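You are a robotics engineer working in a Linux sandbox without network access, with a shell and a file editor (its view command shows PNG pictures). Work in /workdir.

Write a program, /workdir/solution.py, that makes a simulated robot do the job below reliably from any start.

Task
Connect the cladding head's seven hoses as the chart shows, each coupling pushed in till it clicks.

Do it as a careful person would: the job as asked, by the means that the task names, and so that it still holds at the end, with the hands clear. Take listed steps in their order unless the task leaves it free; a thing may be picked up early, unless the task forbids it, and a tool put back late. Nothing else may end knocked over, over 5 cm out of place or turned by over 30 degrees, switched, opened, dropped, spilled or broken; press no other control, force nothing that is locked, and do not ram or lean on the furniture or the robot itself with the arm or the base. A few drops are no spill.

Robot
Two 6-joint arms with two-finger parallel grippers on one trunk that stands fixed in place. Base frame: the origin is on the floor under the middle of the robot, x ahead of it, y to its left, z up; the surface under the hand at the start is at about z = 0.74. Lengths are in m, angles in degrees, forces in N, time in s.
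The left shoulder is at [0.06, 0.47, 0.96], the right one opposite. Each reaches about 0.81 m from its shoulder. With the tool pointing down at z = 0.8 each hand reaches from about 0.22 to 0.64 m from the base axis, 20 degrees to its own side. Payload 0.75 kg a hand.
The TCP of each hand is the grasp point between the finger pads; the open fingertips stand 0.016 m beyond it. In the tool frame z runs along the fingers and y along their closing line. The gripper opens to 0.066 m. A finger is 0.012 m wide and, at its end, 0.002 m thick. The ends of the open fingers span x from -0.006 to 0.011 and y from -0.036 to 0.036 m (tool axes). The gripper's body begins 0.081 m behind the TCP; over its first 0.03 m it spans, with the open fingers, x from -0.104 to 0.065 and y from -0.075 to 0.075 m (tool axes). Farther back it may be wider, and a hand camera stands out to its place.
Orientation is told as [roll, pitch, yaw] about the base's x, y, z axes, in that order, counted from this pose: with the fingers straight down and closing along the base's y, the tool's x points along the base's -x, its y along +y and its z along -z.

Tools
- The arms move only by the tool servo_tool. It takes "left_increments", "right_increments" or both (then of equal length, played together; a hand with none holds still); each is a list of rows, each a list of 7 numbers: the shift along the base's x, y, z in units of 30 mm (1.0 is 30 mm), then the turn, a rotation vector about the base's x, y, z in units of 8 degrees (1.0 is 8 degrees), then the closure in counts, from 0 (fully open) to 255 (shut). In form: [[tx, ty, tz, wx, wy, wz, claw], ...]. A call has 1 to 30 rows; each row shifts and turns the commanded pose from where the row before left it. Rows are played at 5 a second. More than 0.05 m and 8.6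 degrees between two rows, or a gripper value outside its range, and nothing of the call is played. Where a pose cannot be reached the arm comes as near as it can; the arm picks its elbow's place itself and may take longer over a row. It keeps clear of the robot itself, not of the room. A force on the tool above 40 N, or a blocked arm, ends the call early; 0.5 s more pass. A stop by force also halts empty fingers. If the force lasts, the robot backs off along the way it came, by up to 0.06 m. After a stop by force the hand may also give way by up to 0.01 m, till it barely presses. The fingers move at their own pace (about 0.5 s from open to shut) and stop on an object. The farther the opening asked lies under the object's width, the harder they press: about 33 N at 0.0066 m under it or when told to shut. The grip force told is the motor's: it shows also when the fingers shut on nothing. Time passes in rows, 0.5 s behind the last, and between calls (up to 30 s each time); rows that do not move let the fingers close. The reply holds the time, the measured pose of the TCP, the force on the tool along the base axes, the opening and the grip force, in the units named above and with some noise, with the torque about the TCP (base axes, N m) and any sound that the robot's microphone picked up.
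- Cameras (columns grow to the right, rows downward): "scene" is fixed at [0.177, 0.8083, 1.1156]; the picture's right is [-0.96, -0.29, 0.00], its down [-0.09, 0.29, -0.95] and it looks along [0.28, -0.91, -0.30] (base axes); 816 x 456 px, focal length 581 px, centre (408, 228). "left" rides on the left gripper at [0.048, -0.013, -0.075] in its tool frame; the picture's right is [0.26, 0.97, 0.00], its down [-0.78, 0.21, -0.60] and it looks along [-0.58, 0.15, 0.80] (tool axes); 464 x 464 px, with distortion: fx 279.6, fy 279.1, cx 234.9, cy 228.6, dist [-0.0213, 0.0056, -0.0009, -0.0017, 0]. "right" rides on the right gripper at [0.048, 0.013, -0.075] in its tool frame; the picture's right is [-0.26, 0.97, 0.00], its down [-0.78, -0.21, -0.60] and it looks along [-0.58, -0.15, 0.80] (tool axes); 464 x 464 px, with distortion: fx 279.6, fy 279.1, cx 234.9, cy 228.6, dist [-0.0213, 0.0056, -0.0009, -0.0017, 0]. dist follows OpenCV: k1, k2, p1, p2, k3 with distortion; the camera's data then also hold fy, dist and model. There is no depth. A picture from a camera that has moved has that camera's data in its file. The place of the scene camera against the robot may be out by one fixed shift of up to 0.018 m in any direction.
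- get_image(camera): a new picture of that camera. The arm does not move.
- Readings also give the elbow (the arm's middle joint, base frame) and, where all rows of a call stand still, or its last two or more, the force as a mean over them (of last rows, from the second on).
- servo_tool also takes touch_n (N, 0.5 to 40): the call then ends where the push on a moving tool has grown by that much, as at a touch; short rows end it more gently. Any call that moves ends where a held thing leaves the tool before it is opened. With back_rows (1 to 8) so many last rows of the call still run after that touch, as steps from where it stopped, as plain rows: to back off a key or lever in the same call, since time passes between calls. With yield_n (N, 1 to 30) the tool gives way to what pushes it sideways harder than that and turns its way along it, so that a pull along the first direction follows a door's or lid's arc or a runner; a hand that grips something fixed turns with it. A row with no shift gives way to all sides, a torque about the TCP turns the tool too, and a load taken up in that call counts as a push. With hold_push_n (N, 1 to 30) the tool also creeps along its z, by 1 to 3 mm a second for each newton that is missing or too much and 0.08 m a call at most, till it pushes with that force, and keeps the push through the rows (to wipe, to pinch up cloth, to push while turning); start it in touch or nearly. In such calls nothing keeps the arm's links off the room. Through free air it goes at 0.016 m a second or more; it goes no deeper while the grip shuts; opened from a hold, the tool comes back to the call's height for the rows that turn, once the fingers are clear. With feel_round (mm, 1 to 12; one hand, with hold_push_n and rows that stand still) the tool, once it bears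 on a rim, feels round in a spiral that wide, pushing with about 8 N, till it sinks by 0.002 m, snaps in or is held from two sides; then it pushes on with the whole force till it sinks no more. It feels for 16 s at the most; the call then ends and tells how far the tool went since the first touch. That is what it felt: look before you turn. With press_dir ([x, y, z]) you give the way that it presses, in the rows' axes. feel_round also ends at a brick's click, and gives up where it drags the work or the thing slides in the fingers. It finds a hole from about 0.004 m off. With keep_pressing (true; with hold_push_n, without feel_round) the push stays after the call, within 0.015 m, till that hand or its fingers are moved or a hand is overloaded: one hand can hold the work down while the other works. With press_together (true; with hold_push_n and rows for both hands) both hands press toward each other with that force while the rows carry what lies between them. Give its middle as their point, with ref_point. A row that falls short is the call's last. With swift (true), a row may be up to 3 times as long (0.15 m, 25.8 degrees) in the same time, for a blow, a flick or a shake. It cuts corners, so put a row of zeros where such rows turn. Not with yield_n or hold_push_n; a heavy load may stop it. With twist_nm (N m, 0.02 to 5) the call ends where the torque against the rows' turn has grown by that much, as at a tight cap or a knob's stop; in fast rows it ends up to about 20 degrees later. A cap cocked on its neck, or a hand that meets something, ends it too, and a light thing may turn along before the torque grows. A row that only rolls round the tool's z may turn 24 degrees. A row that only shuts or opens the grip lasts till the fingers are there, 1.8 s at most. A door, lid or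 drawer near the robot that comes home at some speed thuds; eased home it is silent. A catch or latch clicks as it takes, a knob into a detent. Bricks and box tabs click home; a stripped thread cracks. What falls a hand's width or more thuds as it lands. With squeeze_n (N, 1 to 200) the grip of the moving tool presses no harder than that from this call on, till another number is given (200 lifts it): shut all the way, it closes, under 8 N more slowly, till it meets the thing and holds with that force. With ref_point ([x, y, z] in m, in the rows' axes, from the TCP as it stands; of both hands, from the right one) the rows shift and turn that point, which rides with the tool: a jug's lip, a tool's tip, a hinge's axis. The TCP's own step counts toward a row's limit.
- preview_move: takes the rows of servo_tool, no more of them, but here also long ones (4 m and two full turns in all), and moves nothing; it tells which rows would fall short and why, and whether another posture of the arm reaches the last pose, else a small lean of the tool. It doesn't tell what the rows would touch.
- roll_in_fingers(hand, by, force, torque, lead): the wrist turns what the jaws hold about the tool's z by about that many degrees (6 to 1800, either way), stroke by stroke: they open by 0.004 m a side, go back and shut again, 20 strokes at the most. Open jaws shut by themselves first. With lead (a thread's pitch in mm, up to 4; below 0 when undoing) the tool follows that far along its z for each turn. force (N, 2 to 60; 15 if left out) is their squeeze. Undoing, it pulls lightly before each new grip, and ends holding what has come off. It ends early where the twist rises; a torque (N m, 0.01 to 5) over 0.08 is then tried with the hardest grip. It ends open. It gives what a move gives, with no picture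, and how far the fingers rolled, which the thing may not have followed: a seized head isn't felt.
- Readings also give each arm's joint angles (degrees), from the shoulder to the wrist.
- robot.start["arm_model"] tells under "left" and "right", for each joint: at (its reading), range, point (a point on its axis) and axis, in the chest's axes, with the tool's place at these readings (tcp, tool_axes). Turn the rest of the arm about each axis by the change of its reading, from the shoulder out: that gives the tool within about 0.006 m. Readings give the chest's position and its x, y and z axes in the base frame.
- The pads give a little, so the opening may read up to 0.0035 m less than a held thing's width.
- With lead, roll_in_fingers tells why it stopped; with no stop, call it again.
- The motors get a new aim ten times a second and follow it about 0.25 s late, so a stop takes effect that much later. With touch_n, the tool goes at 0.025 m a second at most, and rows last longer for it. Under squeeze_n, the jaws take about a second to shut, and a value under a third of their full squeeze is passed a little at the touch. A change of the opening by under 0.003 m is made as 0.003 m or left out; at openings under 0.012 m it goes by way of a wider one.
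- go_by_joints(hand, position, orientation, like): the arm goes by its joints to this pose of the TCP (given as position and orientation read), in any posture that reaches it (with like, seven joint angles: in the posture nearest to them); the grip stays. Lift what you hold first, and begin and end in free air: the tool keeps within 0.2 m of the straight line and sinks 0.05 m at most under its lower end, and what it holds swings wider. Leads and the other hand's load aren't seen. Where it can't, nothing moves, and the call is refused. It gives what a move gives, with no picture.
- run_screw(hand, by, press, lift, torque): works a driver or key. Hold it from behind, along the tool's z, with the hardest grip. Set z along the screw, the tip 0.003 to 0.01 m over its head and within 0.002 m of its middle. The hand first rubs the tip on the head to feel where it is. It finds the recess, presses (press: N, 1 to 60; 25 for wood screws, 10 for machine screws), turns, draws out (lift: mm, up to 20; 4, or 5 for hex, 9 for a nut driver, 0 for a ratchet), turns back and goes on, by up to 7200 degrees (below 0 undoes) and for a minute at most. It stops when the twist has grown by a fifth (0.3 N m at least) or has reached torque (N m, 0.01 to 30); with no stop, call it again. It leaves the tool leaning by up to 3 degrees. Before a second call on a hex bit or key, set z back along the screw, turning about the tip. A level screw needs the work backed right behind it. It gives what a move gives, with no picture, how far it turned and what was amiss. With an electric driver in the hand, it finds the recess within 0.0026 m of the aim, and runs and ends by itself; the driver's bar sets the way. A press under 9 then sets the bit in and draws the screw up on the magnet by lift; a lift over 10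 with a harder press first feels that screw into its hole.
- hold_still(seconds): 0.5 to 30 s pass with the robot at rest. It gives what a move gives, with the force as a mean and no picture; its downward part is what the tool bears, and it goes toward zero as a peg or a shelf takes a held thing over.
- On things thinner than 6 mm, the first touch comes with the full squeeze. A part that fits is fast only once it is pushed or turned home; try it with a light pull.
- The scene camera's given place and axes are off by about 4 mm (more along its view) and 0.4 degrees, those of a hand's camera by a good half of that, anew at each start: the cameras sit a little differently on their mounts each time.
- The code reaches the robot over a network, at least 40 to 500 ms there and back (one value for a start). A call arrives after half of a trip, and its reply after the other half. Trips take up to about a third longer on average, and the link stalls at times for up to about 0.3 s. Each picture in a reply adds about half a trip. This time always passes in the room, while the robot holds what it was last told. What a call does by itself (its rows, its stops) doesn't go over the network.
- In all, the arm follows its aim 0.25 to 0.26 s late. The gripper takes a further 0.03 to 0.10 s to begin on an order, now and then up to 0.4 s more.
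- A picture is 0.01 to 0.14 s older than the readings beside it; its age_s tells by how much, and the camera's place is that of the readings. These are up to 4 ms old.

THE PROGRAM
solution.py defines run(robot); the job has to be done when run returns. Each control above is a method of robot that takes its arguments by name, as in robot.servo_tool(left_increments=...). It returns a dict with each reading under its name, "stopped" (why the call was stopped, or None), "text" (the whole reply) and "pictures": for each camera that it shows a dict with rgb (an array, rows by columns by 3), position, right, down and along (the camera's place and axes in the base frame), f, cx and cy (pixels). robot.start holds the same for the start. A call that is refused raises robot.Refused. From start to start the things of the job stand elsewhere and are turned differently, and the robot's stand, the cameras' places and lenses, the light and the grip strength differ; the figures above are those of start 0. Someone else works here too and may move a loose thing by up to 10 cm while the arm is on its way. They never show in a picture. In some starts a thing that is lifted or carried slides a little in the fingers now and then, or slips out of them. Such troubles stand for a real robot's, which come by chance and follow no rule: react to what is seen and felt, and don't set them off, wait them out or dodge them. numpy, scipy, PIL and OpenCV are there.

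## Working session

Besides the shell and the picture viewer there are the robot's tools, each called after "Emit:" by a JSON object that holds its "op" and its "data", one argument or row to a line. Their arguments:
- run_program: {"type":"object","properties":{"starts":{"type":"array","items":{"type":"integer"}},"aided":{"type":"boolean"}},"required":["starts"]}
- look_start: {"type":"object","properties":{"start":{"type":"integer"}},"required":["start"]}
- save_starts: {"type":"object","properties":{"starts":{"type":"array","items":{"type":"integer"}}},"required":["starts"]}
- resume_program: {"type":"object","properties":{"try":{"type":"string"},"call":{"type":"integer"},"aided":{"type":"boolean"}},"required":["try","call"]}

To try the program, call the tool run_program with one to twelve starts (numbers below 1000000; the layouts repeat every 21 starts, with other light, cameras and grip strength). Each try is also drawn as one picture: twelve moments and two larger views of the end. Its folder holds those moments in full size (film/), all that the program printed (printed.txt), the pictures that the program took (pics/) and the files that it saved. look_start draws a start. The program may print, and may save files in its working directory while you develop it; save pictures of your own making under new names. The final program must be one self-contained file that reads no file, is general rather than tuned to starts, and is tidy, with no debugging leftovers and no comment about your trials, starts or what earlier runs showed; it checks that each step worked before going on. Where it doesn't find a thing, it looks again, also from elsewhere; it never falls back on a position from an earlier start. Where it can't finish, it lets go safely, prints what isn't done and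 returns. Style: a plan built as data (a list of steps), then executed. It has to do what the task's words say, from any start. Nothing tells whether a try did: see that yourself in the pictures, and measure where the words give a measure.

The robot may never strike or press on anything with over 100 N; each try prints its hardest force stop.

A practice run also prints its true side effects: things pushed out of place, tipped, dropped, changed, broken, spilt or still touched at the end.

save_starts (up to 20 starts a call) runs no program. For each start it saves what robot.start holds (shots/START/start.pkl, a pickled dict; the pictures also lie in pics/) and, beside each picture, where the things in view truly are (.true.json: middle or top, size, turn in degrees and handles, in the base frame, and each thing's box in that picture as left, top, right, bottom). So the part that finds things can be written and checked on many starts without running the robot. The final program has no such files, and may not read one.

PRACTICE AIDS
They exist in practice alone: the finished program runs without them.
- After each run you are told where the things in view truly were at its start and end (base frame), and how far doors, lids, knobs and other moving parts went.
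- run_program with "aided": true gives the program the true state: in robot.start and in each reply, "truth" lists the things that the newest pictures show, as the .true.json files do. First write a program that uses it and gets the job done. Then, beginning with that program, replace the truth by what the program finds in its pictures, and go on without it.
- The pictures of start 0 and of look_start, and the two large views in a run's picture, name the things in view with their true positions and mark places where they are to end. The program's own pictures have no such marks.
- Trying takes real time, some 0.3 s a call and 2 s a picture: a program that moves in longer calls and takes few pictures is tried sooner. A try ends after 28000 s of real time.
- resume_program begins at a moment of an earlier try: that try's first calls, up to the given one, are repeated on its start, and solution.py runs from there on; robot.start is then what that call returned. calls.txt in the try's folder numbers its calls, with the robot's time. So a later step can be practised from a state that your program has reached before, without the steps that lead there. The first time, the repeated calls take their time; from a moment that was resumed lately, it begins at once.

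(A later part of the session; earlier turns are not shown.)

```bash
cd /workdir && cat parts/p00_head.py parts/p10_model.py parts/p20_chart.py
```

```text
"""Connects the cladding head's seven hoses as the chart shows."""
import base64
import contextlib
import itertools
import zlib
from dataclasses import dataclass, field

import cv2
import numpy as np
from scipy import ndimage
from scipy.optimize import least_squares, linear_sum_assignment
from scipy.spatial.transform import Rotation

TABLE_Z = 0.74
HANDS = ("left", "right")
SIDE = {"left": 1.0, "right": -1.0}
UP = np.array([0.0, 0.0, 1.0])
TOOL_DOWN = np.diag([-1.0, 1.0, -1.0])


class Trouble(Exception):
    """A step did not work."""


# ---------------------------------------------------------------- geometry

def unit(v):
    v = np.asarray(v, float)
    return v / np.maximum(np.linalg.norm(v, axis=-1, keepdims=True), 1e-12)


def turn(v):
    """The rotation matrix of a rotation vector."""
    return cv2.Rodrigues(np.asarray(v, float))[0]


def turn_of(R):
    """The rotation vector of a rotation matrix."""
    return Rotation.from_matrix(R).as_rotvec()


def heading(yaw):
    return np.array([np.cos(yaw), np.sin(yaw), 0.0])


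def yaw_of(v):
    return float(np.arctan2(v[1], v[0]))


def wrap(angle):
    return (angle + np.pi) % (2 * np.pi) - np.pi


def hand_axes(yaw, pitch, roll=0.0):
    """Tool axes with the fingers leaning ahead by pitch and rolled about the heading."""
    return turn(UP * yaw) @ turn([roll, 0, 0]) @ turn([0, -pitch, 0]) @ TOOL_DOWN


def sample(image, uv, outside=0.0):
    """Bilinear look-up of an image at pixel places of any shape."""
    flat = np.nan_to_num(uv.reshape(-1, 2), nan=-9.0).astype(np.float32)
    width = 1024
    flat = np.vstack([flat, np.zeros((-len(flat) % width, 2), np.float32)])
    values = cv2.remap(image, flat.reshape(-1, width, 2), None, cv2.INTER_LINEAR,
                       borderValue=(outside,) * 4)
    values = values.reshape((-1,) + image.shape[2:])[:uv.size // 2]
    return values.reshape(uv.shape[:-1] + image.shape[2:])


def peak(score):
    """Column, row and height of the highest point of a score map, between pixels."""
    _, best, _, (x, y) = cv2.minMaxLoc(score)
    if not (0 < x < score.shape[1] - 1 and 0 < y < score.shape[0] - 1):
        return x, y, -1.0

    def vertex(a, b):
        return 0.5 * (a - b) / min(a - 2 * best + b, -1e-9)
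    return (x + vertex(score[y, x - 1], score[y, x + 1]),
            y + vertex(score[y - 1, x], score[y + 1, x]), best)


def camera_pose(picture):
    axes = np.array([picture["right"], picture["down"], picture["along"]], float).T
    return np.array(picture["position"], float), Rotation.from_matrix(axes).as_matrix()


class View:
    """A hand camera's picture with its lens and its place in the base frame."""

    def __init__(self, picture, hand, joints):
        self.hand, self.joints = hand, joints
        self.rgb = np.ascontiguousarray(picture["rgb"])
        self.grey = cv2.cvtColor(self.rgb, cv2.COLOR_RGB2GRAY).astype(np.float32)
        self.told = self.p, self.R = camera_pose(picture)
        self.K = np.array([[picture["f"], 0, picture["cx"]],
                           [0, picture.get("fy", picture["f"]), picture["cy"]], [0, 0, 1.0]])
        self.dist = np.array(picture.get("dist", [0.0] * 5), float)
        self.free = np.ones(self.grey.shape, np.float32)
        self.paints = self.shares = None

    def project(self, points, pose=None):
        p, R = pose or (self.p, self.R)
        c = (np.asarray(points, float) - p) @ R
        depth = np.maximum(c[..., 2], 1e-4)
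        x, y = np.clip(c[..., 0] / depth, -2, 2), np.clip(c[..., 1] / depth, -2, 2)
        k1, k2, p1, p2, k3 = self.dist
        r = x * x + y * y
        gain = 1 + r * (k1 + r * (k2 + r * k3))
        u = x * gain + 2 * p1 * x * y + p2 * (r + 2 * x * x)
        v = y * gain + p1 * (r + 2 * y * y) + 2 * p2 * x * y
        return np.stack([self.K[0, 0] * u + self.K[0, 2], self.K[1, 1] * v + self.K[1, 2]], -1)

    def rays(self, uv):
        flat = cv2.undistortPoints(np.asarray(uv, float).reshape(-1, 1, 2), self.K, self.dist)
        return unit(np.c_[flat.reshape(-1, 2), np.ones(len(flat))]) @ self.R.T

    def at_height(self, uv, z):
        rays = self.rays(uv)
        return self.p + rays * ((z - self.p[2]) / np.minimum(rays[:, 2], -1e-3))[:, None]


# ---------------------------------------------------------------- the arm's model

JOINTS = [0, 1, 3, 4, 5, 6]
# Joint offsets, the camera's shift and turn on its mount, and the joints' give per N m.
ERROR_MEAN = np.r_[np.zeros(12), np.radians([0.0, 0.04, 0.28, 0.12])]
ERROR_SPREAD = np.r_[np.radians([0.8, 0.5, 0.5, 2.0, 2.0, 2.5]), [0.0025] * 3,
                     np.radians([0.3] * 3), np.radians([0.02, 0.04, 0.1, 0.1])]


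class ArmModel:
    """Kinematics of one arm, and how its true poses differ from those that are read."""

    def __init__(self, start, hand):
        model, chest = start["arm_model"][hand], np.array(start["chest position"])
        self.q0 = np.radians(model["at"])[JOINTS]
        self.points = np.array(model["point"])[JOINTS] + chest
        self.axes = unit(np.array(model["axis"])[JOINTS])
        self.limits = np.radians(model["range"])[JOINTS]
        self.p0 = np.array(model["tcp"]) + chest
        self.R0 = Rotation.from_matrix(np.array(model["tool_axes"]).T).as_matrix()
        p, R = camera_pose(start["pictures"][hand])
        self.mount = self.R0.T @ (p - self.p0), self.R0.T @ R
        self.errors = ERROR_MEAN.copy()

    def chain(self, q):
        """The tool's pose, and a point on each joint's axis with that axis."""
        R, t = np.eye(3), np.zeros(3)
        points, axes = np.empty((6, 3)), np.empty((6, 3))
        for i in range(6):
            points[i], axes[i] = R @ self.points[i] + t, R @ self.axes[i]
            R = R @ turn(self.axes[i] * (q[i] - self.q0[i]))
            t = points[i] - R @ self.points[i]
        return R @ self.p0 + t, R @ self.R0, points, axes

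    def solve(self, p, R, q):
        """Joint angles near q for a pose, or None."""
        for _ in range(40):
            at, axes_now, points, axes = self.chain(q)
            miss = np.r_[p - at, 0.2 * cv2.Rodrigues(R @ axes_now.T)[0].ravel()]
            if np.linalg.norm(miss) < 5e-5:
                return q
            J = np.vstack([np.cross(axes, at - points).T, 0.2 * axes.T])
            step = J.T @ np.linalg.solve(J @ J.T + 2e-6 * np.eye(6), miss)
            step *= min(1.0, 0.4 / np.abs(step).max())
            q = np.clip(q + step, self.limits[:, 0], self.limits[:, 1])
        return None

    def seed(self, p, R):
        """Joint angles with the elbow up and the wrist bent forward that come near a pose, or None."""
        shoulder, elbow, wrist = self.points[[1, 2, 4]]
        upper, fore = np.linalg.norm(elbow - shoulder), np.linalg.norm(wrist - elbow)

        def angles(span):
            length = np.linalg.norm(span)
            lift = np.arccos(np.clip((upper ** 2 + length ** 2 - fore ** 2) / (2 * upper * length), -1, 1))
            bend = np.arccos(np.clip((length ** 2 - upper ** 2 - fore ** 2) / (2 * upper * fore), -1, 1))
            return np.array([yaw_of(span) * self.axes[0, 2], -lift - np.arcsin(span[2] / length), bend])
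        span = p + R @ self.R0.T @ (wrist - self.p0) - shoulder
        if not 0.12 < np.linalg.norm(span) < upper + fore:
            return None
        q = np.r_[self.q0[:3] + angles(span) - angles(wrist - shoulder), 0.0, 0.0, 0.0]
        q[0] = wrap(q[0])
        _, straight, _, axes = self.chain(q)
        forearm, bending = unit(axes[3]), np.cross(axes[4], straight[:, 2])
        aside = R[:, 2] - forearm * (R[:, 2] @ forearm)
        q[3] = np.arctan2(np.cross(bending, aside) @ forearm, bending @ aside)
        q[4] = np.arccos(np.clip(R[:, 2] @ straight[:, 2], -1, 1))
        _, bent, _, axes = self.chain(q)
        q[5] = turn_of(R @ bent.T) @ axes[5]
        return q

    def weight_torques(self, q):
        _, R, points, axes = self.chain(q)
        links = [(1, 0.8, (points[1] + points[2]) / 2), (2, 0.8, (points[2] + points[4]) / 2),
                 (5, 1.0, points[4] + 0.09 * R[:, 2] - 0.015 * R[:, 0])]
        torques = np.zeros(6)
        for last, mass, centre in links:
            levers = np.cross(centre - points, -9.8 * mass * UP)
            torques[:last + 1] += (axes * levers).sum(1)[:last + 1]
        return torques

    def offsets(self, torques, errors):
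        return errors[:6] + np.r_[0, errors[12:], 0] * torques

    def true_tool(self, q):
        """Where the tool is when its joints read q."""
        return self.chain(q + self.offsets(self.weight_torques(q), self.errors))[:2]

    def refined(self, q, p, R):
        """Joint readings with the digits that the tool's pose adds to them."""
        fine = self.solve(p, R, q)
        return q if fine is None else fine

    def camera_on(self, p, R, errors):
        return p + R @ (self.mount[0] + errors[6:9]), R @ turn(errors[9:12]) @ self.mount[1]

    def place(self, view):
        """Gives a view the true poses of its tool and its camera."""
        view.tool = self.true_tool(view.joints)
        view.p, view.R = self.camera_on(*view.tool, self.errors)
        return view

    def view(self, picture, hand, q):
        p, R = camera_pose(picture)
        R = R @ self.mount[1].T
        return self.place(View(picture, hand, self.refined(q, p - R @ self.mount[0], R)))

    def jacobian(self, q):
        at, _, points, axes = self.chain(q)
        return np.vstack([np.cross(axes, at - points).T, axes.T])


# ---------------------------------------------------------------- the chart

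# The chart's print at one pixel a millimetre. It is the landmark by which the arms are gauged.
CHART_INK = """
@@INK@@
"""
CHART = 1 - np.unpackbits(np.frombuffer(zlib.decompress(base64.b64decode(CHART_INK)), np.uint8)
                          ).reshape(240, 420).astype(np.float32)
CHART_TILT = np.radians(30)
CHART_TOP_Z = 1.005
CHART_LETTERS = "BDAC"  # as they stand in CHART, from the top


def letter_cell(row):
    return slice(63 + 30 * row, 85 + 30 * row), slice(362, 388)


def chart_frame(place):
    """Top left corner and axes (right, down, into the sheet) of a chart at x, y, yaw."""
    right = heading(place[2] - np.pi / 2)
    down = -heading(place[2]) * np.sin(CHART_TILT) - UP * np.cos(CHART_TILT)
    return np.array([place[0], place[1], CHART_TOP_Z]), np.c_[right, down, np.cross(right, down)]


def on_sheet(pixels):
    pixels = np.asarray(pixels, float)
    return np.concatenate([(pixels + 0.5) / 1000, np.zeros(pixels.shape[:-1] + (1,))], -1)


def flat_chart(view, pose):
    """The chart as a camera sees it from a pose in the chart's own frame, laid flat."""
    grid = np.stack(np.meshgrid(np.arange(420), np.arange(240)), -1)
    uv = view.project(on_sheet(grid), pose)
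    paper = cv2.morphologyEx(view.grey, cv2.MORPH_CLOSE, np.ones((11, 11)))
    seen = cv2.erode(paper, np.ones((3, 3))) > 0.5 * np.percentile(view.grey, 90)
    return sample(view.grey, uv), sample(seen.astype(np.float32), uv) > 0.99


class ChartFinder:
    """Tells from where a picture shows the chart."""

    def __init__(self):
        self.sift = cv2.SIFT_create()
        self.soft = cv2.GaussianBlur(CHART, (0, 0), 0.9)
        self.keys, self.descriptors = self.sift.detectAndCompute((60 + 160 * self.soft).astype(np.uint8), None)
        corners = cv2.goodFeaturesToTrack(self.soft, 130, 0.1, 16, blockSize=11).reshape(-1, 2)
        self.patches = [(x, y) for x, y in corners.astype(int) if 16 <= x < 404 and 16 <= y < 224]

    def rough_pose(self, view):
        """Matches the print with the picture, laid flat on a plane that leans like the chart."""
        corner, axes = chart_frame([0.82, 0.65, 0.0])
        corner = corner - 0.15 * axes[:, 1]
        grid = np.stack(np.meshgrid(np.arange(1000), np.arange(520)), -1)
        uv = view.project(corner + on_sheet(grid) @ axes.T, view.told)
        flat = sample(view.grey, uv) * 220 / np.percentile(view.grey, 90)
        keys, descriptors = self.sift.detectAndCompute(np.clip(flat, 0, 255).astype(np.uint8), None)
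        if len(keys) < 12:
            return None
        pairs = [m for near in cv2.BFMatcher().knnMatch(descriptors, self.descriptors, k=4) for m in near
                 if m.distance < min(330, 1.25 * near[0].distance)
                 and abs(wrap(np.radians(keys[m.queryIdx].angle - self.keys[m.trainIdx].angle))) < 0.5]
        if len(pairs) < 12:
            return None
        printed = np.array([self.keys[m.trainIdx].pt for m in pairs])
        shown = np.array([keys[m.queryIdx].pt for m in pairs])
        warp, inliers = cv2.findHomography(printed, shown, cv2.USAC_DEFAULT, 3.0, maxIters=20000)
        if warp is None or len(np.unique(printed[inliers.ravel() > 0].round(), axis=0)) < 12:
            return None
        good = inliers.ravel() > 0
        found, r, t = cv2.solvePnP(on_sheet(printed[good]), sample(uv.astype(np.float32), shown[good]),
                                   view.K, view.dist)
        return (-turn(r).T @ t.ravel(), turn(r).T) if found else None

    def matches(self, view, pose, reach):
        flat, seen = flat_chart(view, pose)
        points, shown = [], []
        for x, y in self.patches:
            window = slice(y - 11 - reach, y + 12 + reach), slice(x - 11 - reach, x + 12 + reach)
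            if seen[window].all():
                dx, dy, score = peak(cv2.matchTemplate(
                    flat[window], self.soft[y - 11:y + 12, x - 11:x + 12], cv2.TM_CCOEFF_NORMED))
                if score > 0.72:
                    points.append((x, y))
                    shown.append((x + dx - reach, y + dy - reach))
        if len(points) < 10:
            return None
        return on_sheet(points), view.project(on_sheet(shown), pose)

    def sighting(self, view, pose=None):
        """The camera's pose in the chart's frame with its covariance, or None."""
        pose = pose or self.rough_pose(view)
        for reach in (5, 3, 2):
            found = pose and self.matches(view, pose, reach)
            if not found:
                return None
            points, uv = found

            def moved(x, pose=pose):
                return pose[0] + x[:3], turn(x[3:]) @ pose[1]
            fit = least_squares(lambda x: (view.project(points, moved(x)) - uv).ravel(), np.zeros(6),
                                loss="cauchy", f_scale=0.3)
            pose = moved(fit.x)
        if np.median(np.abs(fit.fun)) > 0.25:
            return None
        noise = np.linalg.inv(fit.jac.T @ fit.jac / 0.2 ** 2 + np.eye(6))
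        return pose, noise + np.diag([0.0003] * 3 + [np.radians(0.05)] * 3) ** 2


def read_letters(sightings):
    """The head's ports that the chart gives for splitter ports 1 to 4, or None."""
    soft = cv2.GaussianBlur(CHART, (0, 0), 0.9)
    scores = np.zeros((4, 4))
    for view, pose, _ in sightings:
        flat, seen = flat_chart(view, pose)
        for row, letter in itertools.product(range(4), repeat=2):
            rows, columns = letter_cell(row)
            cell = slice(rows.start - 2, rows.stop + 2), slice(columns.start - 3, columns.stop + 3)
            if seen[cell].all():
                match = cv2.matchTemplate(flat[cell], soft[letter_cell(letter)], cv2.TM_CCOEFF_NORMED)
                scores[row, letter] = max(scores[row, letter], match.max())
    rows, letters = linear_sum_assignment(-scores)
    if np.sort(scores[rows, letters])[1] < 0.8:
        return None
    return [CHART_LETTERS[i] for i in letters]
```

```bash
cd /workdir && cat parts/p30_ports.py parts/p40_couplings.py parts/p45_bench.py
```

```text
# ---------------------------------------------------------------- the row of ports

PORT_Z = 0.7775
PORT_NAMES = ["1", "2", "3", "4", "A", "B", "C", "D", "IN", "OUT", "GAS", "COLD", "WARM", "ARGON"]
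PORT_OFFSETS = np.arange(14) * 0.038 + np.repeat([0.0, 0.054, 0.108], [4, 7, 3])
HOLE = cv2.GaussianBlur((np.hypot(*np.mgrid[-12:13, -12:13]) > 6.8).astype(np.float32), (0, 0), 1.2)
HOLE_PIXEL = 0.0005


def port_places(row):
    """The mouths of the ports in a row whose first one is at x, y and whose bores run along yaw."""
    return np.array([row[0], row[1], PORT_Z]) + PORT_OFFSETS[:, None] * heading(row[2] - np.pi / 2)


def face_grid(centre, yaw, half_width, half_height):
    across, down = np.meshgrid(np.arange(-half_width, half_width + 1), np.arange(-half_height, half_height + 1))
    return centre + HOLE_PIXEL * (across[..., None] * heading(yaw - np.pi / 2) - down[..., None] * UP)


def hole_scores(view, grid):
    """How much each place of a grid on the blocks' front looks like an empty port."""
    uv = view.project(grid)
    seen = cv2.erode((sample(view.free, uv) > 0.99).astype(np.uint8), np.ones(HOLE.shape))[12:-12, 12:-12]
    return cv2.matchTemplate(sample(view.grey, uv), HOLE, cv2.TM_CCOEFF_NORMED) * seen


def find_hole(view, centre, yaw, reach):
    """The pixel of an empty port within reach of where it should be, or None."""
    n = int(reach / HOLE_PIXEL)
    x, y, score = peak(hole_scores(view, face_grid(centre, yaw, n + 12, n + 12)))
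    if score < 0.75:
        return None
    return view.project(centre + HOLE_PIXEL * ((x - n) * heading(yaw - np.pi / 2) - (y - n) * UP))


def find_row(views):
    """The row of ports that most sights of a hole agree with, and how many ports were seen."""
    origins, rays = [], []
    grid = face_grid(np.array([0.55, 0.0, PORT_Z]), 0.0, 1200, 120)
    for view in views:
        scores = hole_scores(view, grid)
        tops = (scores > 0.75) & (scores == cv2.dilate(scores, np.ones((15, 15))))
        for spot in grid[12:-12, 12:-12][tops]:
            if np.linalg.norm(spot - view.p) < 0.4:
                origins.append(view.p)
                rays.append(unit(spot - view.p))
    if len(rays) < 6:
        return None, 0
    origins, rays = np.array(origins), np.array(rays)
    spots = origins + rays * ((PORT_Z - origins[:, 2]) / np.minimum(rays[:, 2], -0.05))[:, None]
    best = (0, 0, None)
    for yaw in np.radians(np.arange(-12, 12.1, 0.5)):
        firsts = (spots[:, None] - PORT_OFFSETS[:, None] * heading(yaw - np.pi / 2)).reshape(-1, 3)
        apart = firsts[:, None] - firsts
        near = (np.abs(apart @ heading(yaw)) < 0.006) & (np.abs(apart @ heading(yaw + np.pi / 2)) < 0.005)
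        per_port = near.reshape(len(firsts), -1, 14).sum(1)
        votes = np.sqrt(per_port).sum(1)
        i = votes.argmax()
        if votes[i] > best[0]:
            best = (votes[i], np.count_nonzero(per_port[i]), np.r_[firsts[near[i]].mean(0)[:2], yaw])
    return best[2], best[1]


def gauge(models, sightings, row=None, holes=()):
    """Fits the arms' errors and the places of the chart and the ports to what was seen.

    sightings holds (view, pose in the chart's frame, covariance), holes (view, port, pixel).
    Returns the chart's place, the row of ports and how badly each sighting and hole fits."""
    views = {id(item[0]): item[0] for item in (*sightings, *holes)}
    torques = {key: models[view.hand].weight_torques(view.joints) for key, view in views.items()}
    weights = [np.linalg.inv(np.linalg.cholesky(covariance)) for _, _, covariance in sightings]
    guesses = []
    for view, (p, R), _ in sightings:
        axes = view.told[1] @ R.T
        guesses.append([*(view.told[0] - axes @ p)[:2], yaw_of(axes[:, 2])])

    def errors_of(x, hand):
        return ERROR_MEAN + ERROR_SPREAD * x[6:].reshape(2, -1)[HANDS.index(hand)]

    def misfits(x):
        cameras = {}
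        for key, view in views.items():
            model, errors = models[view.hand], errors_of(x, view.hand)
            tool = model.chain(view.joints + model.offsets(torques[key], errors))
            cameras[key] = model.camera_on(*tool[:2], errors)
        (corner, axes), ports = chart_frame(x[:3]), port_places(x[3:6])
        rows = []
        for (view, (p, R), _), weight in zip(sightings, weights):
            at, looks = cameras[id(view)]
            rows.append(weight @ np.r_[(at - corner) @ axes - p, cv2.Rodrigues(axes.T @ looks @ R.T)[0].ravel()])
        return rows + [(view.project(ports[port], cameras[id(view)]) - uv) / 0.6 for view, port, uv in holes]

    first = np.r_[np.median(guesses, 0), np.zeros(3) if row is None else row]
    x = np.r_[first, np.zeros(2 * len(ERROR_MEAN))]
    trust = np.ones(len(sightings) + len(holes))

    def weighted(x):
        return np.concatenate([rows * t for rows, t in zip(misfits(x), trust)] + [x[:6] - first, x[6:]])
    for _ in range(4):
        x = least_squares(weighted, x, max_nfev=4, x_scale="jac").x
        badness = np.array([np.sqrt(np.mean(rows ** 2)) for rows in misfits(x)])
        trust = 1 / np.sqrt(1 + (badness / max(2.0, 1.5 * np.median(badness))) ** 4)
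    for hand in HANDS:
        models[hand].errors = errors_of(x, hand)
    return x[:3], x[3:6], badness


# ---------------------------------------------------------------- the couplings

COLOURS = ("white", "red", "green", "blue")
# A coupling's parts, from its tip backward, and the height of its axis when it lies on the bench.
NIPPLE_END, BODY_END, FERRULE_END = 0.014, 0.042, 0.0485
NIPPLE_RADIUS, BODY_RADIUS = 0.0034, 0.0072
LYING_Z = 0.7472


def paints(view):
    """Maps of how brass, white, red, green and blue each pixel is, with the bench's grey as 1."""
    if view.paints is None:
        rgb = view.rgb.astype(np.float32)
        x, y = np.mgrid[0.24:0.53:0.004, -0.55:0.55:0.004]
        uv = view.project(np.stack([x, y, np.full_like(x, TABLE_Z)], -1))
        seen = sample(rgb, uv)[sample(view.free, uv) > 0.99]
        seen = seen if len(seen) > 100 else rgb[:140].reshape(-1, 3)
        seen = seen[seen.sum(1) > 0.3 * np.percentile(seen.sum(1), 90)]
        cast = np.median(seen / np.maximum(seen.mean(1, keepdims=True), 1), 0)
        r, g, b = np.moveaxis(rgb / (cast * np.median(seen.mean(1))), -1, 0)
        brass = np.minimum(r, g) - b
        view.paints = {"brass": brass, "white": np.minimum(np.minimum(r, g), b),
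                       "red": r - g - 0.7 * np.maximum(brass, 0), "green": g - np.maximum(r, b),
                       "blue": b - np.maximum(r, g), "light": np.maximum(np.maximum(r, g), b)}
    return view.paints


def shares(view):
    """Maps of how surely each pixel belongs to a nipple or to a hose of each colour."""
    if view.shares is None:
        maps = paints(view)
        light = maps["light"] + 0.1
        found = {name: np.clip((maps[name] / light - low) / (high - low), 0, 1) for name, low, high in
                 (("brass", 0.1, 0.3), ("red", 0.15, 0.4), ("green", 0.1, 0.3), ("blue", 0.12, 0.35))}
        small = cv2.resize(maps["white"], None, fx=0.25, fy=0.25, interpolation=cv2.INTER_AREA)
        bench = ndimage.percentile_filter(np.where(view.free[2::4, 2::4] > 0, small, 1.0), 45, size=21)
        bench = cv2.resize(np.clip(bench, 0.6, 1.2), maps["white"].shape[::-1])
        found["white"] = np.clip((maps["white"] / bench - 1.1) / 0.25, 0, 1)
        view.shares = {name: (share * view.free).astype(np.float32) for name, share in found.items()}
    return view.shares


@dataclass(eq=False)
class Coupling:
    colour: str
    tip: np.ndarray
    axis: np.ndarray
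    score: float = 0.0

    def at(self, behind):
        return self.tip - np.multiply.outer(behind, self.axis)

    def gap(self, other):
        """How far another coupling is from lying in this one's place."""
        return np.linalg.norm(self.at([0.007, 0.04]) - other.at([0.007, 0.04]), axis=1).max()

    def in_tool(self, p, R):
        return Coupling(self.colour, (self.tip - p) @ R, self.axis @ R, self.score)

    def in_base(self, p, R):
        return Coupling(self.colour, p + R @ self.tip, R @ self.axis, self.score)


def spot_couplings(view, x_range=(0.15, 0.57)):
    """The couplings in one picture, taken to lie on the bench."""
    maps = shares(view)
    spots = np.argwhere(maps["brass"] > 0.6)[:, ::-1].astype(float)
    if not len(spots):
        return []
    spots = view.at_height(spots, LYING_Z)
    spots = spots[(spots[:, 0] > x_range[0]) & (spots[:, 0] < x_range[1]) & (np.linalg.norm(spots - view.p, axis=1) < 0.55)]
    spots = spots[np.unique(np.round(spots[:, :2] / 0.0015), axis=0, return_index=True)[1]]
    if not len(spots):
        return []
    yaws = np.radians(np.arange(0, 360, 7.5))
    ahead, aside = np.array([heading(yaw) for yaw in yaws]), np.array([heading(yaw + np.pi / 2) for yaw in yaws])

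    def mean(name, behind, across):
        s, t = (grid.ravel() / 1000 for grid in np.meshgrid(behind, across))
        points = spots[:, None, None] + (0.006 - s)[:, None] * ahead[:, None] + t[:, None] * aside[:, None]
        return sample(maps[name], view.project(points)).mean(-1)
    nipple = mean("brass", [2, 5, 8], [-1.5, 1.5]) - 0.5 * mean("brass", [-4, 17], [0]) - 0.5 * mean("brass", [4], [-5.5, 5.5])
    bodies = np.array([mean(name, [18, 24, 30, 36], [-5, 0, 5]) - 0.5 * mean(name, [20, 28, 36], [-10, 10]) for name in COLOURS])
    scores = np.sqrt(np.clip(nipple, 0, 1) * np.clip(bodies.max(0), 0, 1) ** 2) ** (2 / 3)
    found = []
    while scores.max() > 0.45:
        i, k = np.unravel_index(scores.argmax(), scores.shape)
        new = Coupling(COLOURS[bodies[:, i, k].argmax()], spots[i] + 0.006 * ahead[k], ahead[k], scores[i, k])
        found.append(new)
        offset = spots - spots[i]
        scores[(np.abs(offset @ ahead[k]) < 0.012) & (np.abs(offset @ aside[k]) < 0.0055)] = 0
        scores[np.linalg.norm(spots[:, None] - 0.022 * ahead - new.at(0.028), axis=-1) < 0.009] = 0
    return found


def outline(tip, axis, eye):
    """Points on a coupling's outline as seen from eye, the way outward at each, and which are the nipple's."""
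    back = eye - (tip - 0.02 * axis)
    toward = unit(back - axis * (back @ axis))
    side = np.cross(axis, toward)
    points, outward, brass = [], [], []

    def flank(stations, radius, nipple):
        for s, way in itertools.product(stations, (side, -side)):
            points.append(tip - s * axis + radius * way)
            outward.append(way)
            brass.append(nipple)

    def rim(s, radius, end, angles, nipple):
        face = (eye - tip + s * axis) @ axis * end
        for angle in np.radians(angles):
            points.append(tip - s * axis + radius * (np.sin(angle) * side - np.sign(face) * np.cos(angle) * toward))
            outward.append(end * np.cos(angle) * axis + np.sin(angle) * abs(face) / np.linalg.norm(back) * side * abs(back @ toward) / np.linalg.norm(back))
            brass.append(nipple)
    hidden = np.clip(-(back @ axis) / (back @ toward) * 0.004, 0, 0.008)
    flank(np.linspace(0.0015, NIPPLE_END - 0.003 - hidden, 4), PROFILE[0], True)
    rim(0.0, PROFILE[1], 1, [-45, -22, 0, 22, 45], True)
    flank([0.018, 0.022, 0.026], PROFILE[2], False)
    flank([0.031, 0.035, 0.039], PROFILE[3], False)
    rim(PROFILE[4], PROFILE[5], 1, [-50, -25, 0, 25, 50], False)
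    rim(PROFILE[6], PROFILE[7], -1, [-58, -48, 48, 58], False)
    return np.array(points), unit(outward), np.array(brass)


PROFILE = np.array([0.0031, 0.0023, 0.0073, 0.007, 0.014, 0.0064, 0.0415, 0.0066])


def edges(view, coupling, reach):
    """The edges in a picture next to a coupling's outline: pixel, way outward, and how clear each is."""
    points, outward, brass = outline(coupling.tip, coupling.axis, view.p)
    uv = view.project(points)
    normals = unit(view.project(points + 1e-4 * outward) - uv)
    span = max(2.5, reach * view.K[0, 0] / np.linalg.norm(coupling.tip - view.p))
    steps = np.arange(-np.ceil(span) - 1, np.ceil(span) + 1.1, 0.5)
    lines = uv[:, None] + steps[:, None] * normals[:, None]
    maps = paints(view)
    values = np.where(brass[:, None], sample(maps["brass"], lines), sample(maps[coupling.colour], lines))
    falls = -ndimage.gaussian_filter1d(values, 1.5, axis=1, order=1, mode="nearest") * 2
    best = np.clip((falls * np.exp(-0.7 * (steps / span) ** 2)).argmax(1), 1, len(steps) - 2)
    before, top, after = (falls[np.arange(len(uv)), best + k] for k in (-1, 0, 1))
    offsets = steps[best] + 0.5 * np.clip(0.5 * (before - after) / np.minimum(before - 2 * top + after, -1e-6), -1, 1)
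    free = sample(view.free, lines[:, ::3]).min(1) > 0.99
    return uv + offsets[:, None] * normals, normals, np.clip(top / 0.08 - 0.25, 0, 1) * free, free


def fit_coupling(views, guess, prior, reaches=(0.004, 0.003, 0.002, 0.0012)):
    """Fits a coupling's outline to pictures. prior(tip, axis) gives misfits that hold it where they tell little."""
    coupling = Coupling(guess.colour, guess.tip, guess.axis)
    for reach in reaches:
        found = [edges(view, coupling, reach) for view in views]
        side = unit(np.cross(UP, coupling.axis))
        ways = np.array([side, np.cross(coupling.axis, side)])

        def moved(x):
            axis = unit(coupling.axis + x[3:] @ ways / 25)
            return coupling.tip + x[:3] / 1000 + 0.02 * (axis - coupling.axis), axis

        def misses(x):
            return [((view.project(outline(*moved(x), view.p)[0]) - uv) * normals).sum(1)
                    for view, (uv, normals, _, _) in zip(views, found)]

        def misfits(x):
            return np.r_[np.concatenate(misses(x)), prior(*moved(x))]
        start = misfits(np.zeros(5))
        J = np.array([(misfits(0.05 * step) - start) / 0.05 for step in np.eye(5)]).T
        clear = np.concatenate([item[2] for item in found])
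        x, slack = np.zeros(5), max(0.6, 500 * reach)
        for _ in range(6):
            left = (start + J @ x)[:len(clear)]
            weights = np.r_[clear / (1 + (left / slack) ** 2) ** 2, np.ones(len(start) - len(clear))]
            x = -np.linalg.solve(J.T * weights @ J + 0.02 * np.eye(5), J.T * weights @ start)
        coupling = Coupling(guess.colour, *moved(x))
    seen = np.concatenate([item[3] for item in found])
    coupling.score = float((clear * (np.abs(left) < 1.3)).sum() / max(seen.sum(), 0.6 * len(found[0][3])))
    return coupling


def lying(tip, axis):
    """How far a pose is from lying flat on the bench."""
    return np.array([(tip[2] - 0.028 * axis[2] - LYING_Z) / 0.0015, axis[2] / 0.04])


def track(view, held, touching=None):
    """Where a coupling now is in the fingers that took it as held. touching is a plane that its tip bears on."""
    normal = np.cross(held.axis, [0, 1, 0])

    def prior(tip, axis):
        now = Coupling(held.colour, tip, axis).in_tool(*view.tool)
        slide = now.at(0.03) - held.at(0.03)
        return np.array([slide @ held.axis / 0.003, slide @ normal / (0.003 if touching else 0.001), slide[1] / 0.0001,
                         (now.axis - held.axis)[1] / 0.004, now.axis @ normal / 0.1,
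                         (tip - touching[0]) @ touching[1] / 0.0005 if touching else 0.0])
    best = None
    for pivot, slide in itertools.product((0, 0.25, -0.25, 0.5, -0.5), (0, 0.006, -0.006, 0.012)):
        axis = turn([0, pivot, 0]) @ held.axis
        guess = Coupling(held.colour, held.at(0.03 - slide) + 0.03 * axis, axis)
        found = fit_coupling([view], guess.in_base(*view.tool), prior)
        best = found if best is None or found.score > best.score + 0.03 else best
        if best.score > 0.8 * held.score:
            break
    return best.in_tool(*view.tool)


# ---------------------------------------------------------------- the hoses on the bench

MAP_PIXEL = 0.0015
MAP_CORNER = np.array([0.14, -0.72])
HOSE_STEP, HOSE_STEPS = 0.005, 79
HOME_DEPTH = 0.013
UNTRACED = 40.0


def map_at(chart, points):
    return sample(chart, (points[..., 1::-1] - MAP_CORNER[::-1]) / MAP_PIXEL)


class Bench:
    """A map of the hoses and the loose couplings, from pictures taken above them."""

    def __init__(self, views):
        x, y = MAP_CORNER[:, None, None] + MAP_PIXEL * np.mgrid[:266, :960]
        grid = np.stack([x, y, np.full_like(x, TABLE_Z + 0.004)], -1)
        sums, total, sights = dict.fromkeys(COLOURS, 0.0), 1e-6, []
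        for view in views:
            uv = view.project(grid)
            weight = (sample(view.free, uv) > 0.99) * (0.3 / np.linalg.norm(grid - view.p, axis=-1)) ** 14
            total = total + weight
            for colour in COLOURS:
                sums[colour] = sums[colour] + weight * sample(shares(view)[colour], uv)
            sights += [(found, view) for found in spot_couplings(view)]
        self.maps = {}
        for colour in COLOURS:
            share = (sums[colour] / total).astype(np.float32)
            wide = cv2.morphologyEx(share, cv2.MORPH_OPEN, np.ones((19, 19)))
            self.maps[colour] = cv2.GaussianBlur(share - wide, (0, 0), 0.9)
        fitted = []
        for found, view in sorted(sights, key=lambda sight: np.linalg.norm(sight[0].tip - sight[1].p) - sight[0].score):
            if all(found.gap(known) > 0.011 for known in fitted):
                found = fit_coupling([view], found, lying, reaches=(0.003, 0.002))
                fitted += [found] if found.score > 0.3 else []
        self.loose, self.ways = [], {}
        for found in sorted(fitted, key=lambda found: -found.score):
            if all(found.gap(known) > 0.008 and np.linalg.norm(found.at(0.007) - known.at(0.007)) > 0.005
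                   for known in self.loose):
                self.loose.append(found)

    def of_colour(self, colour):
        return [coupling for coupling in self.loose if coupling.colour == colour]

    def clutter(self, points):
        return sum(map_at(chart, points) for chart in self.maps.values())

    def follow(self, coupling):
        """The likely ways of a coupling's hose: for each step their places, headings, costs and forerunners."""
        if coupling in self.ways:
            return self.ways[coupling]
        places, yaws = coupling.at([FERRULE_END])[:, :2], np.array([yaw_of(-coupling.axis)])
        bends, costs = np.zeros(1), np.zeros(1)
        choices, steps = np.radians([-24, -16, -9, -4, 0, 4, 9, 16, 24]), []
        for _ in range(HOSE_STEPS + 3):
            parents = np.repeat(np.arange(len(yaws)), len(choices))
            bend = np.tile(choices, len(yaws))
            yaws = yaws[parents] + bend
            places = places[parents] + HOSE_STEP * np.c_[np.cos(yaws), np.sin(yaws)]
            costs = (costs[parents] + 1 - np.minimum(map_at(self.maps[coupling.colour], places) / 0.8, 1)
                     + 3 * bend ** 2 + 8 * (bend - bends[parents]) ** 2)
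            order = np.argsort(costs)
            cells = np.round(np.c_[places / 0.0025, yaws / 0.15][order]).astype(np.int64) @ [1 << 24, 1 << 12, 1]
            kept = order[np.sort(np.unique(cells, return_index=True)[1])[:1200]]
            places, yaws, bends, costs = places[kept], yaws[kept], bend[kept], costs[kept]
            steps.append((places, yaws, costs, parents[kept]))
        self.ways[coupling] = steps
        return steps

    def way(self, coupling, other):
        """How ill the best way from a coupling fits a hose that ends at another, and its last step."""
        raised = other.tip[2] > TABLE_Z + 0.025
        short, play = (8, 0.008) if raised else (0, 0.003)
        end, best = other.at(FERRULE_END + HOSE_STEP * short)[:2], (UNTRACED, None, None)
        for step in range(HOSE_STEPS - short - 8, HOSE_STEPS - short + 3):
            places, yaws, costs, _ = self.follow(coupling)[step]
            costs = (costs + (np.linalg.norm(places - end, axis=1) / play) ** 2
                     + (wrap(yaws - yaw_of(other.axis)) / 0.3) ** 2 + ((step + 1.5 + short - HOSE_STEPS) / 2) ** 2)
            if costs.min() < best[0]:
                best = costs.min(), step, costs.argmin()
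        return best

    def path(self, coupling, ends=()):
        """The places along a coupling's hose, as far as it can be followed."""
        others = [other for other in (*self.of_colour(coupling.colour), *ends) if other is not coupling]
        _, step, index = min([(UNTRACED, 55, 0)] + [self.way(coupling, other) for other in others],
                             key=lambda way: way[0])
        path = []
        for places, _, _, parents in self.follow(coupling)[step::-1]:
            path.append(places[index])
            index = parents[index]
        return np.array(path[::-1])

    def curl(self, coupling):
        """1 if a coupling's hose bends round to its left, -1 if to its right."""
        yaws = np.unwrap([yaw_of(step) for step in np.diff(self.path(coupling)[:56], axis=0)])
        return 1 if yaws[-1] < yaws[0] else -1

    def mates(self, plugged):
        """How ill each loose coupling fits as a plugged one's other end, with the rest paired off."""
        loose = self.of_colour(plugged.colour)
        pairs = {frozenset(pair): min(self.way(*pair)[0], self.way(*pair[::-1])[0])
                 for pair in itertools.combinations(loose, 2)}

        def paired(rest):
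            if len(rest) < 2:
                return len(rest) * UNTRACED / 2
            return min(UNTRACED / 2 + paired(rest[1:]),
                       *(pairs[frozenset((rest[0], other))] + paired([c for c in rest[1:] if c is not other])
                         for other in rest[1:]))
        return {coupling: self.way(coupling, plugged)[0] + paired([c for c in loose if c is not coupling])
                for coupling in loose}
```

```bash
cd /workdir && cat parts/p50_hand.py parts/p55_grasp.py parts/p60_cell.py
```

```text
# ---------------------------------------------------------------- the hands

OPEN, SHUT = 0.066, 0.0
# How far each joint trails its command through friction, and how stiff it is (N m a radian).
SLACK = np.radians([0.1, 0.7, 0.35, 0.15, 0.15, 0.15])
STIFFNESS = np.array([70.0, 250.0, 330.0, 65.0, 115.0, 18.0])
NO_FORCE = np.zeros(3)


class Hand:
    """One arm. Its poses are true ones, with the gauged errors taken out."""

    def __init__(self, robot, name):
        self.robot, self.name, self.side = robot, name, SIDE[name]
        self.model = ArmModel(robot.start, name)
        self.opening = OPEN
        self.open_free = None
        self.slack = np.zeros(6)
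        self.heard = ""
        self.take_readings(robot.start)
        self.aim = self.told

    def take_readings(self, reply):
        angles = Rotation.from_euler("xyz", reply[f"{self.name}_orientation"], degrees=True)
        self.told = np.array(reply[f"{self.name}_position"]), angles.as_matrix() @ TOOL_DOWN
        self.q = self.model.refined(np.radians(reply[f"{self.name}_joint angles"])[JOINTS], *self.told)
        self.p, self.R = self.model.true_tool(self.q)
        self.force = np.array(reply[f"{self.name}_force"])
        self.width = reply[f"{self.name}_gripper_width"]
        self.stopped = reply.get("stopped")
        self.heard += str(reply.get("heard") or "")

    def look(self):
        view = self.model.view(self.robot.get_image(camera=self.name)["pictures"][self.name], self.name, self.q)
        if self.open_free is not None and self.opening == OPEN:
            view.free = self.open_free
        return view

    def posture(self, p, R, near=None):
        """The joint readings that put the tool at a pose with the wrist bent forward, or None."""
        model = self.model
        for seed in (near, model.seed(p, R)):
            q = None if seed is None else model.solve(p, R, seed)
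            if q is not None and q[4] > 0:
                return q - model.offsets(model.weight_torques(q), model.errors)
        return None

    def strain(self, p, R):
        """How near a pose is to the end of the arm's reach: 0 well within it, infinite beyond."""
        q, model = self.posture(p, R), self.model
        if q is None or q[4] < 0.2 or (np.abs(q - model.limits.T) < 0.06).any():
            return np.inf
        stretch = np.linalg.norm(model.chain(q)[2][4] - model.points[1])
        return np.inf if stretch > 0.587 else max(0, stretch - 0.54) / 0.025 + max(0, 0.35 - q[4]) / 0.1

    def easiest(self, options):
        """Of options (cost, p, R) the one that costs least with its strain."""
        best = np.inf, None, None
        for cost, p, R in options:
            if cost < best[0]:
                best = min(best, (cost + self.strain(p, R), p, R), key=lambda option: option[0])
        return best

    def send(self, steps, **options):
        """Plays steps (shift, turn) of the command, a row to each."""
        claw = int(round(255 * (1 - self.opening / OPEN)))
        rows = []
        for shift, spin in steps:
            n = int(max(np.linalg.norm(shift) / 0.048, np.linalg.norm(spin) / 0.146)) + 1
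            rows += [[*map(float, shift / n / 0.03), *map(float, np.degrees(spin) / n / 8), claw]] * n
            self.aim = self.aim[0] + shift, turn(spin) @ self.aim[1]
        for i in range(0, len(rows), 30):
            self.take_readings(self.robot.servo_tool(**{f"{self.name}_increments": rows[i:i + 30]}, **options))
            if self.stopped:
                self.aim, self.slack = self.told, np.zeros(6)
                break

    def play(self, postures, push=NO_FORCE, **options):
        """Goes through postures, a row to each, and presses harder by push on the way."""
        give = self.model.jacobian(self.q)[:3].T @ push / STIFFNESS
        poses, last = [self.model.chain(self.q + self.slack)], self.q
        for i, q in enumerate(postures):
            self.slack = np.clip(self.slack + 4 * (q - last), -SLACK, SLACK)
            poses.append(self.model.chain(q + self.slack + give * (i + 1) / len(postures)))
            last = q
        self.send([(b[0] - a[0], turn_of(b[1] @ a[1].T)) for a, b in zip(poses, poses[1:])], **options)

    def travel(self, poses, speed=0.25):
        """Goes through poses in free air, turning the joints evenly from one to the next."""
        path, last = [], self.q
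        for p, R in poses:
            q = None if p is None else self.posture(p, R)
            if q is None:
                raise Trouble("a place is out of reach")
            (p0, R0), (p1, R1) = self.model.chain(last)[:2], self.model.chain(q)[:2]
            n = int(max(np.linalg.norm(p1 - p0) / (0.2 * speed), np.linalg.norm(turn_of(R1 @ R0.T)) / 0.12,
                        np.abs(q - last).max() / 0.2)) + 1
            path += [last + (q - last) * (i + 1) / n for i in range(n)]
            last = q
        self.play(path)
        if self.stopped:
            raise Trouble(self.stopped)

    def step(self, p, R, push=NO_FORCE, rows=1, **options):
        """Goes straight to a pose nearby."""
        spin, path = turn_of(R @ self.R.T), [self.q]
        for share in np.arange(1, rows + 1) / rows:
            path.append(self.posture(self.p + share * (p - self.p), turn(share * spin) @ self.R, path[-1]))
            if path[-1] is None:
                raise Trouble("a place is out of reach")
        self.play(path[1:], push, **options)

    def settle(self, p, R, within=0.001, tries=3):
        """Works the tool up to a pose against the joints' friction."""
        for _ in range(tries):
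            if np.linalg.norm(p - self.p) < within and np.linalg.norm(turn_of(R @ self.R.T)) < 15 * within:
                break
            self.step(p, R)

    def feel_round(self, along):
        """Presses on and feels round till the held thing sinks into a hole."""
        self.send([(np.zeros(3), np.zeros(3))] * 5, hold_push_n=8, feel_round=4, press_dir=[*map(float, along)])
        self.aim, self.slack = self.told, np.zeros(6)

    def lead(self):
        """How far the command is ahead of the tool."""
        return self.aim[0] - self.told[0], turn_of(self.aim[1] @ self.told[1].T)

    def ease(self, lead):
        """Takes the push off by giving the command the lead that it had in free air."""
        shift, spin = self.lead()
        self.send([((lead[0] - shift) / 2, (lead[1] - spin) / 2)] * 2)

    def grip(self, opening):
        self.opening = opening
        self.send([(np.zeros(3), np.zeros(3))])

    def rise(self, by=0.06):
        """Draws the fingers back along their length."""
        self.step(self.p - by * self.R[:, 2], self.R, rows=3)


# ---------------------------------------------------------------- ways to hold a coupling

BODY_WIDTHS = 0.0110, 0.0145
HOSE_WIDTHS = 0.0025, 0.0090
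BLOCK_TOP_Z = 0.80


@dataclass
class Grasp:
    """Where the fingers go round a coupling: how far behind its tip, and how far to its left and right."""
    hold: float
    left: float
    right: float
    cost: float


def find_grasp(coupling, clutter):
    """The grasp with most room for the fingers. clutter(points) tells what else lies on the bench."""
    ahead = heading(yaw_of(coupling.axis))
    aside, across = np.cross(UP, ahead), np.arange(0.0095, 0.021, 0.001)
    grasps = []
    for cost, hold in ((0.0, 0.03), (0.3, 0.026), (0.5, 0.033), (0.8, 0.022), (1.5, 0.019)):
        stations = coupling.at(hold + np.linspace(-0.003, 0.011, 8)) - 0.002 * UP
        reaches = []
        for side in (aside, -aside):
            taken = clutter(stations[:, None] + across[:, None] * side).mean(0)
            room = across[np.argmax(np.r_[taken[:-1] > 0.2, True])]
            reaches.append(np.clip(room - 0.004, 0.0088, 0.015))
            cost += 3 * min(1.0, taken[1:4].mean() / 0.5) + (0.015 - reaches[-1]) / 0.01
        grasps.append(Grasp(hold, *reaches, cost))
    return min(grasps, key=lambda grasp: grasp.cost)


def finger_points(p, R, opening, heights=(0.0,)):
    """Points on the fingers' outer faces, at heights above their ends."""
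    return p + np.array([[x, side * (opening / 2 + 0.002 + 0.43 * height), 0.016 - height]
                         for height in heights for x in (-0.0018 - 0.15 * height, 0.0086 + 0.15 * height)
                         for side in (-1, 1)]) @ R.T


def held_pose(held, tip, yaw, rise=0.0, roll=0.0):
    """The tool's pose that puts a held coupling's tip at a place, heading along yaw."""
    left = unit([0, 1, 0] - held.axis[1] * held.axis)
    R = turn(UP * yaw) @ turn([0, -rise, 0]) @ turn([roll, 0, 0]) @ np.array([held.axis, left, np.cross(held.axis, left)])
    return tip - R @ held.tip, R


USUAL_HOLD = Coupling("white", np.array([-0.029, 0.0, 0.02]), np.array([-0.966, 0.0, 0.259]))


# ---------------------------------------------------------------- the work place

# Where a hand looks down from: x, y (to its own side) and pitch in degrees. It rests at the last one.
SURVEY = [(0.28, 0.04, -12), (0.33, 0.22, -18), (0.34, 0.41, -18)]
SECOND_SURVEY = [(0.34, 0.11, -5), (0.40, 0.31, -12), (0.36, 0.52, -15)]


def finger_free(views):
    """The part of a hand's pictures that its open fingers leave free."""
    brightest = np.max([view.rgb.max(2) / np.percentile(view.grey, 75) for view in views], 0)
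    dark = cv2.morphologyEx((brightest < 0.55).astype(np.uint8), cv2.MORPH_OPEN, np.ones((5, 5)))
    return 1 - cv2.dilate(dark, np.ones((5, 5))).astype(np.float32)


class Cell:
    """The robot at its bench, with what it has found out about it."""

    def __init__(self, robot):
        self.hands = {name: Hand(robot, name) for name in HANDS}
        self.models = {name: hand.model for name, hand in self.hands.items()}
        self.row = self.along = self.ports = self.letters = None
        self.plugged = {}

    def other(self, hand):
        return self.hands[HANDS[1 - HANDS.index(hand.name)]]

    @staticmethod
    def station(hand, x, y, pitch):
        return np.array([x, hand.side * y, 0.98]), hand_axes(0, np.radians(pitch))

    def rest(self, hand):
        p, R = self.station(hand, *SURVEY[-1])
        if np.linalg.norm(p - hand.p) > 0.03:
            hand.opening = OPEN
            hand.travel([(p, R)], speed=0.35)

    def call(self, hand):
        """Makes way for a hand."""
        self.rest(self.other(hand))
        return hand

    def gauge_arms(self):
        """Finds the arms' errors from sights of the chart and the ports, and reads the chart."""
        finder, views, sightings, middle = ChartFinder(), [], [], np.array([0.76, 0.12, 0.0])
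        # x, y (to the hand's own side), z, and the hand's turn away from the chart, pitch and roll in degrees
        stations = [(0.36, 0.30, 1.00, 0, 0, 0), (0.42, 0.36, 0.86, 25, 10, -20), (0.44, 0.20, 0.85, -20, 15, 20),
                    (0.33, 0.12, 0.98, 15, 20, 15), (0.43, 0.03, 0.85, 10, 25, -20), (0.38, 0.02, 0.92, -15, 0, -25),
                    (0.34, 0.22, 0.87, 0, 10, 0)]
        for name in HANDS:
            hand, own = self.call(self.hands[name]), []
            for x, y, z, away, pitch, roll in stations:
                p = np.array([x, hand.side * y, z])
                yaw = 0.75 * yaw_of(middle - p) + hand.side * np.radians(away)
                R = hand_axes(yaw, np.radians(pitch), hand.side * np.radians(roll))
                if np.isinf(hand.strain(p, R)):
                    continue
                hand.travel([(p, R)])
                own.append(hand.look())
                found = finder.sighting(own[-1])
                if found:
                    sightings.append((own[-1], *found))
                    p, R = found[0]
                    middle = own[-1].p + own[-1].R @ R.T @ (on_sheet([210, 120]) - p)
            hand.open_free = finger_free(own)
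            for view in own:
                view.free = hand.open_free
            views += own
        chart, _, bad0 = gauge(self.models, sightings)
        for view in views:
            self.models[view.hand].place(view)
        row, seen = find_row(views)
        for reach in (0.007, 0.003):
            holes = [(view, i, uv) for view in views for i, port in enumerate(port_places(row))
                     if np.linalg.norm(port - view.p) < 0.33 and (uv := find_hole(view, port, row[2], reach)) is not None]
            chart, row, bad = gauge(self.models, sightings, row, holes)
            for view in views:
                self.models[view.hand].place(view)
        self.row, self.ports = row, dict(zip(PORT_NAMES, port_places(row)))
        self.letters = read_letters(sightings)
        for hand in self.hands.values():
            hand.p, hand.R = hand.model.true_tool(hand.q)
        note("gauge", len(views), [sum(s[0].hand == h for s in sightings) for h in HANDS], "seen", seen, "holes", len(holes), "bad", np.percentile(bad, [50, 90, 100]), "row", row, self.letters)
        self.along = heading(row[2])
        keep(self)

    def survey(self, closely=False):
        """Looks over the whole bench."""
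        stations = sorted(SURVEY + SECOND_SURVEY * closely, key=lambda station: station[1])
        first, second = sorted(self.hands.values(), key=lambda hand: abs(hand.p[1]) + hand.p[2])
        views = []
        for hand, order in ((first, stations), (second, stations[::-1])):
            self.call(hand).opening = OPEN
            for station in order:
                p, R = self.station(hand, *station)
                if np.linalg.norm(p - hand.p) > 0.03:
                    hand.travel([(p, R)], speed=0.35)
                views.append(hand.look())
        note("SURVEY", [v.n for v in views])
        return Bench(views)

    def seated(self, port, colour):
        """A coupling as it sits when it is home in a port."""
        return Coupling(colour, self.ports[port] + HOME_DEPTH * self.along, self.along)
```

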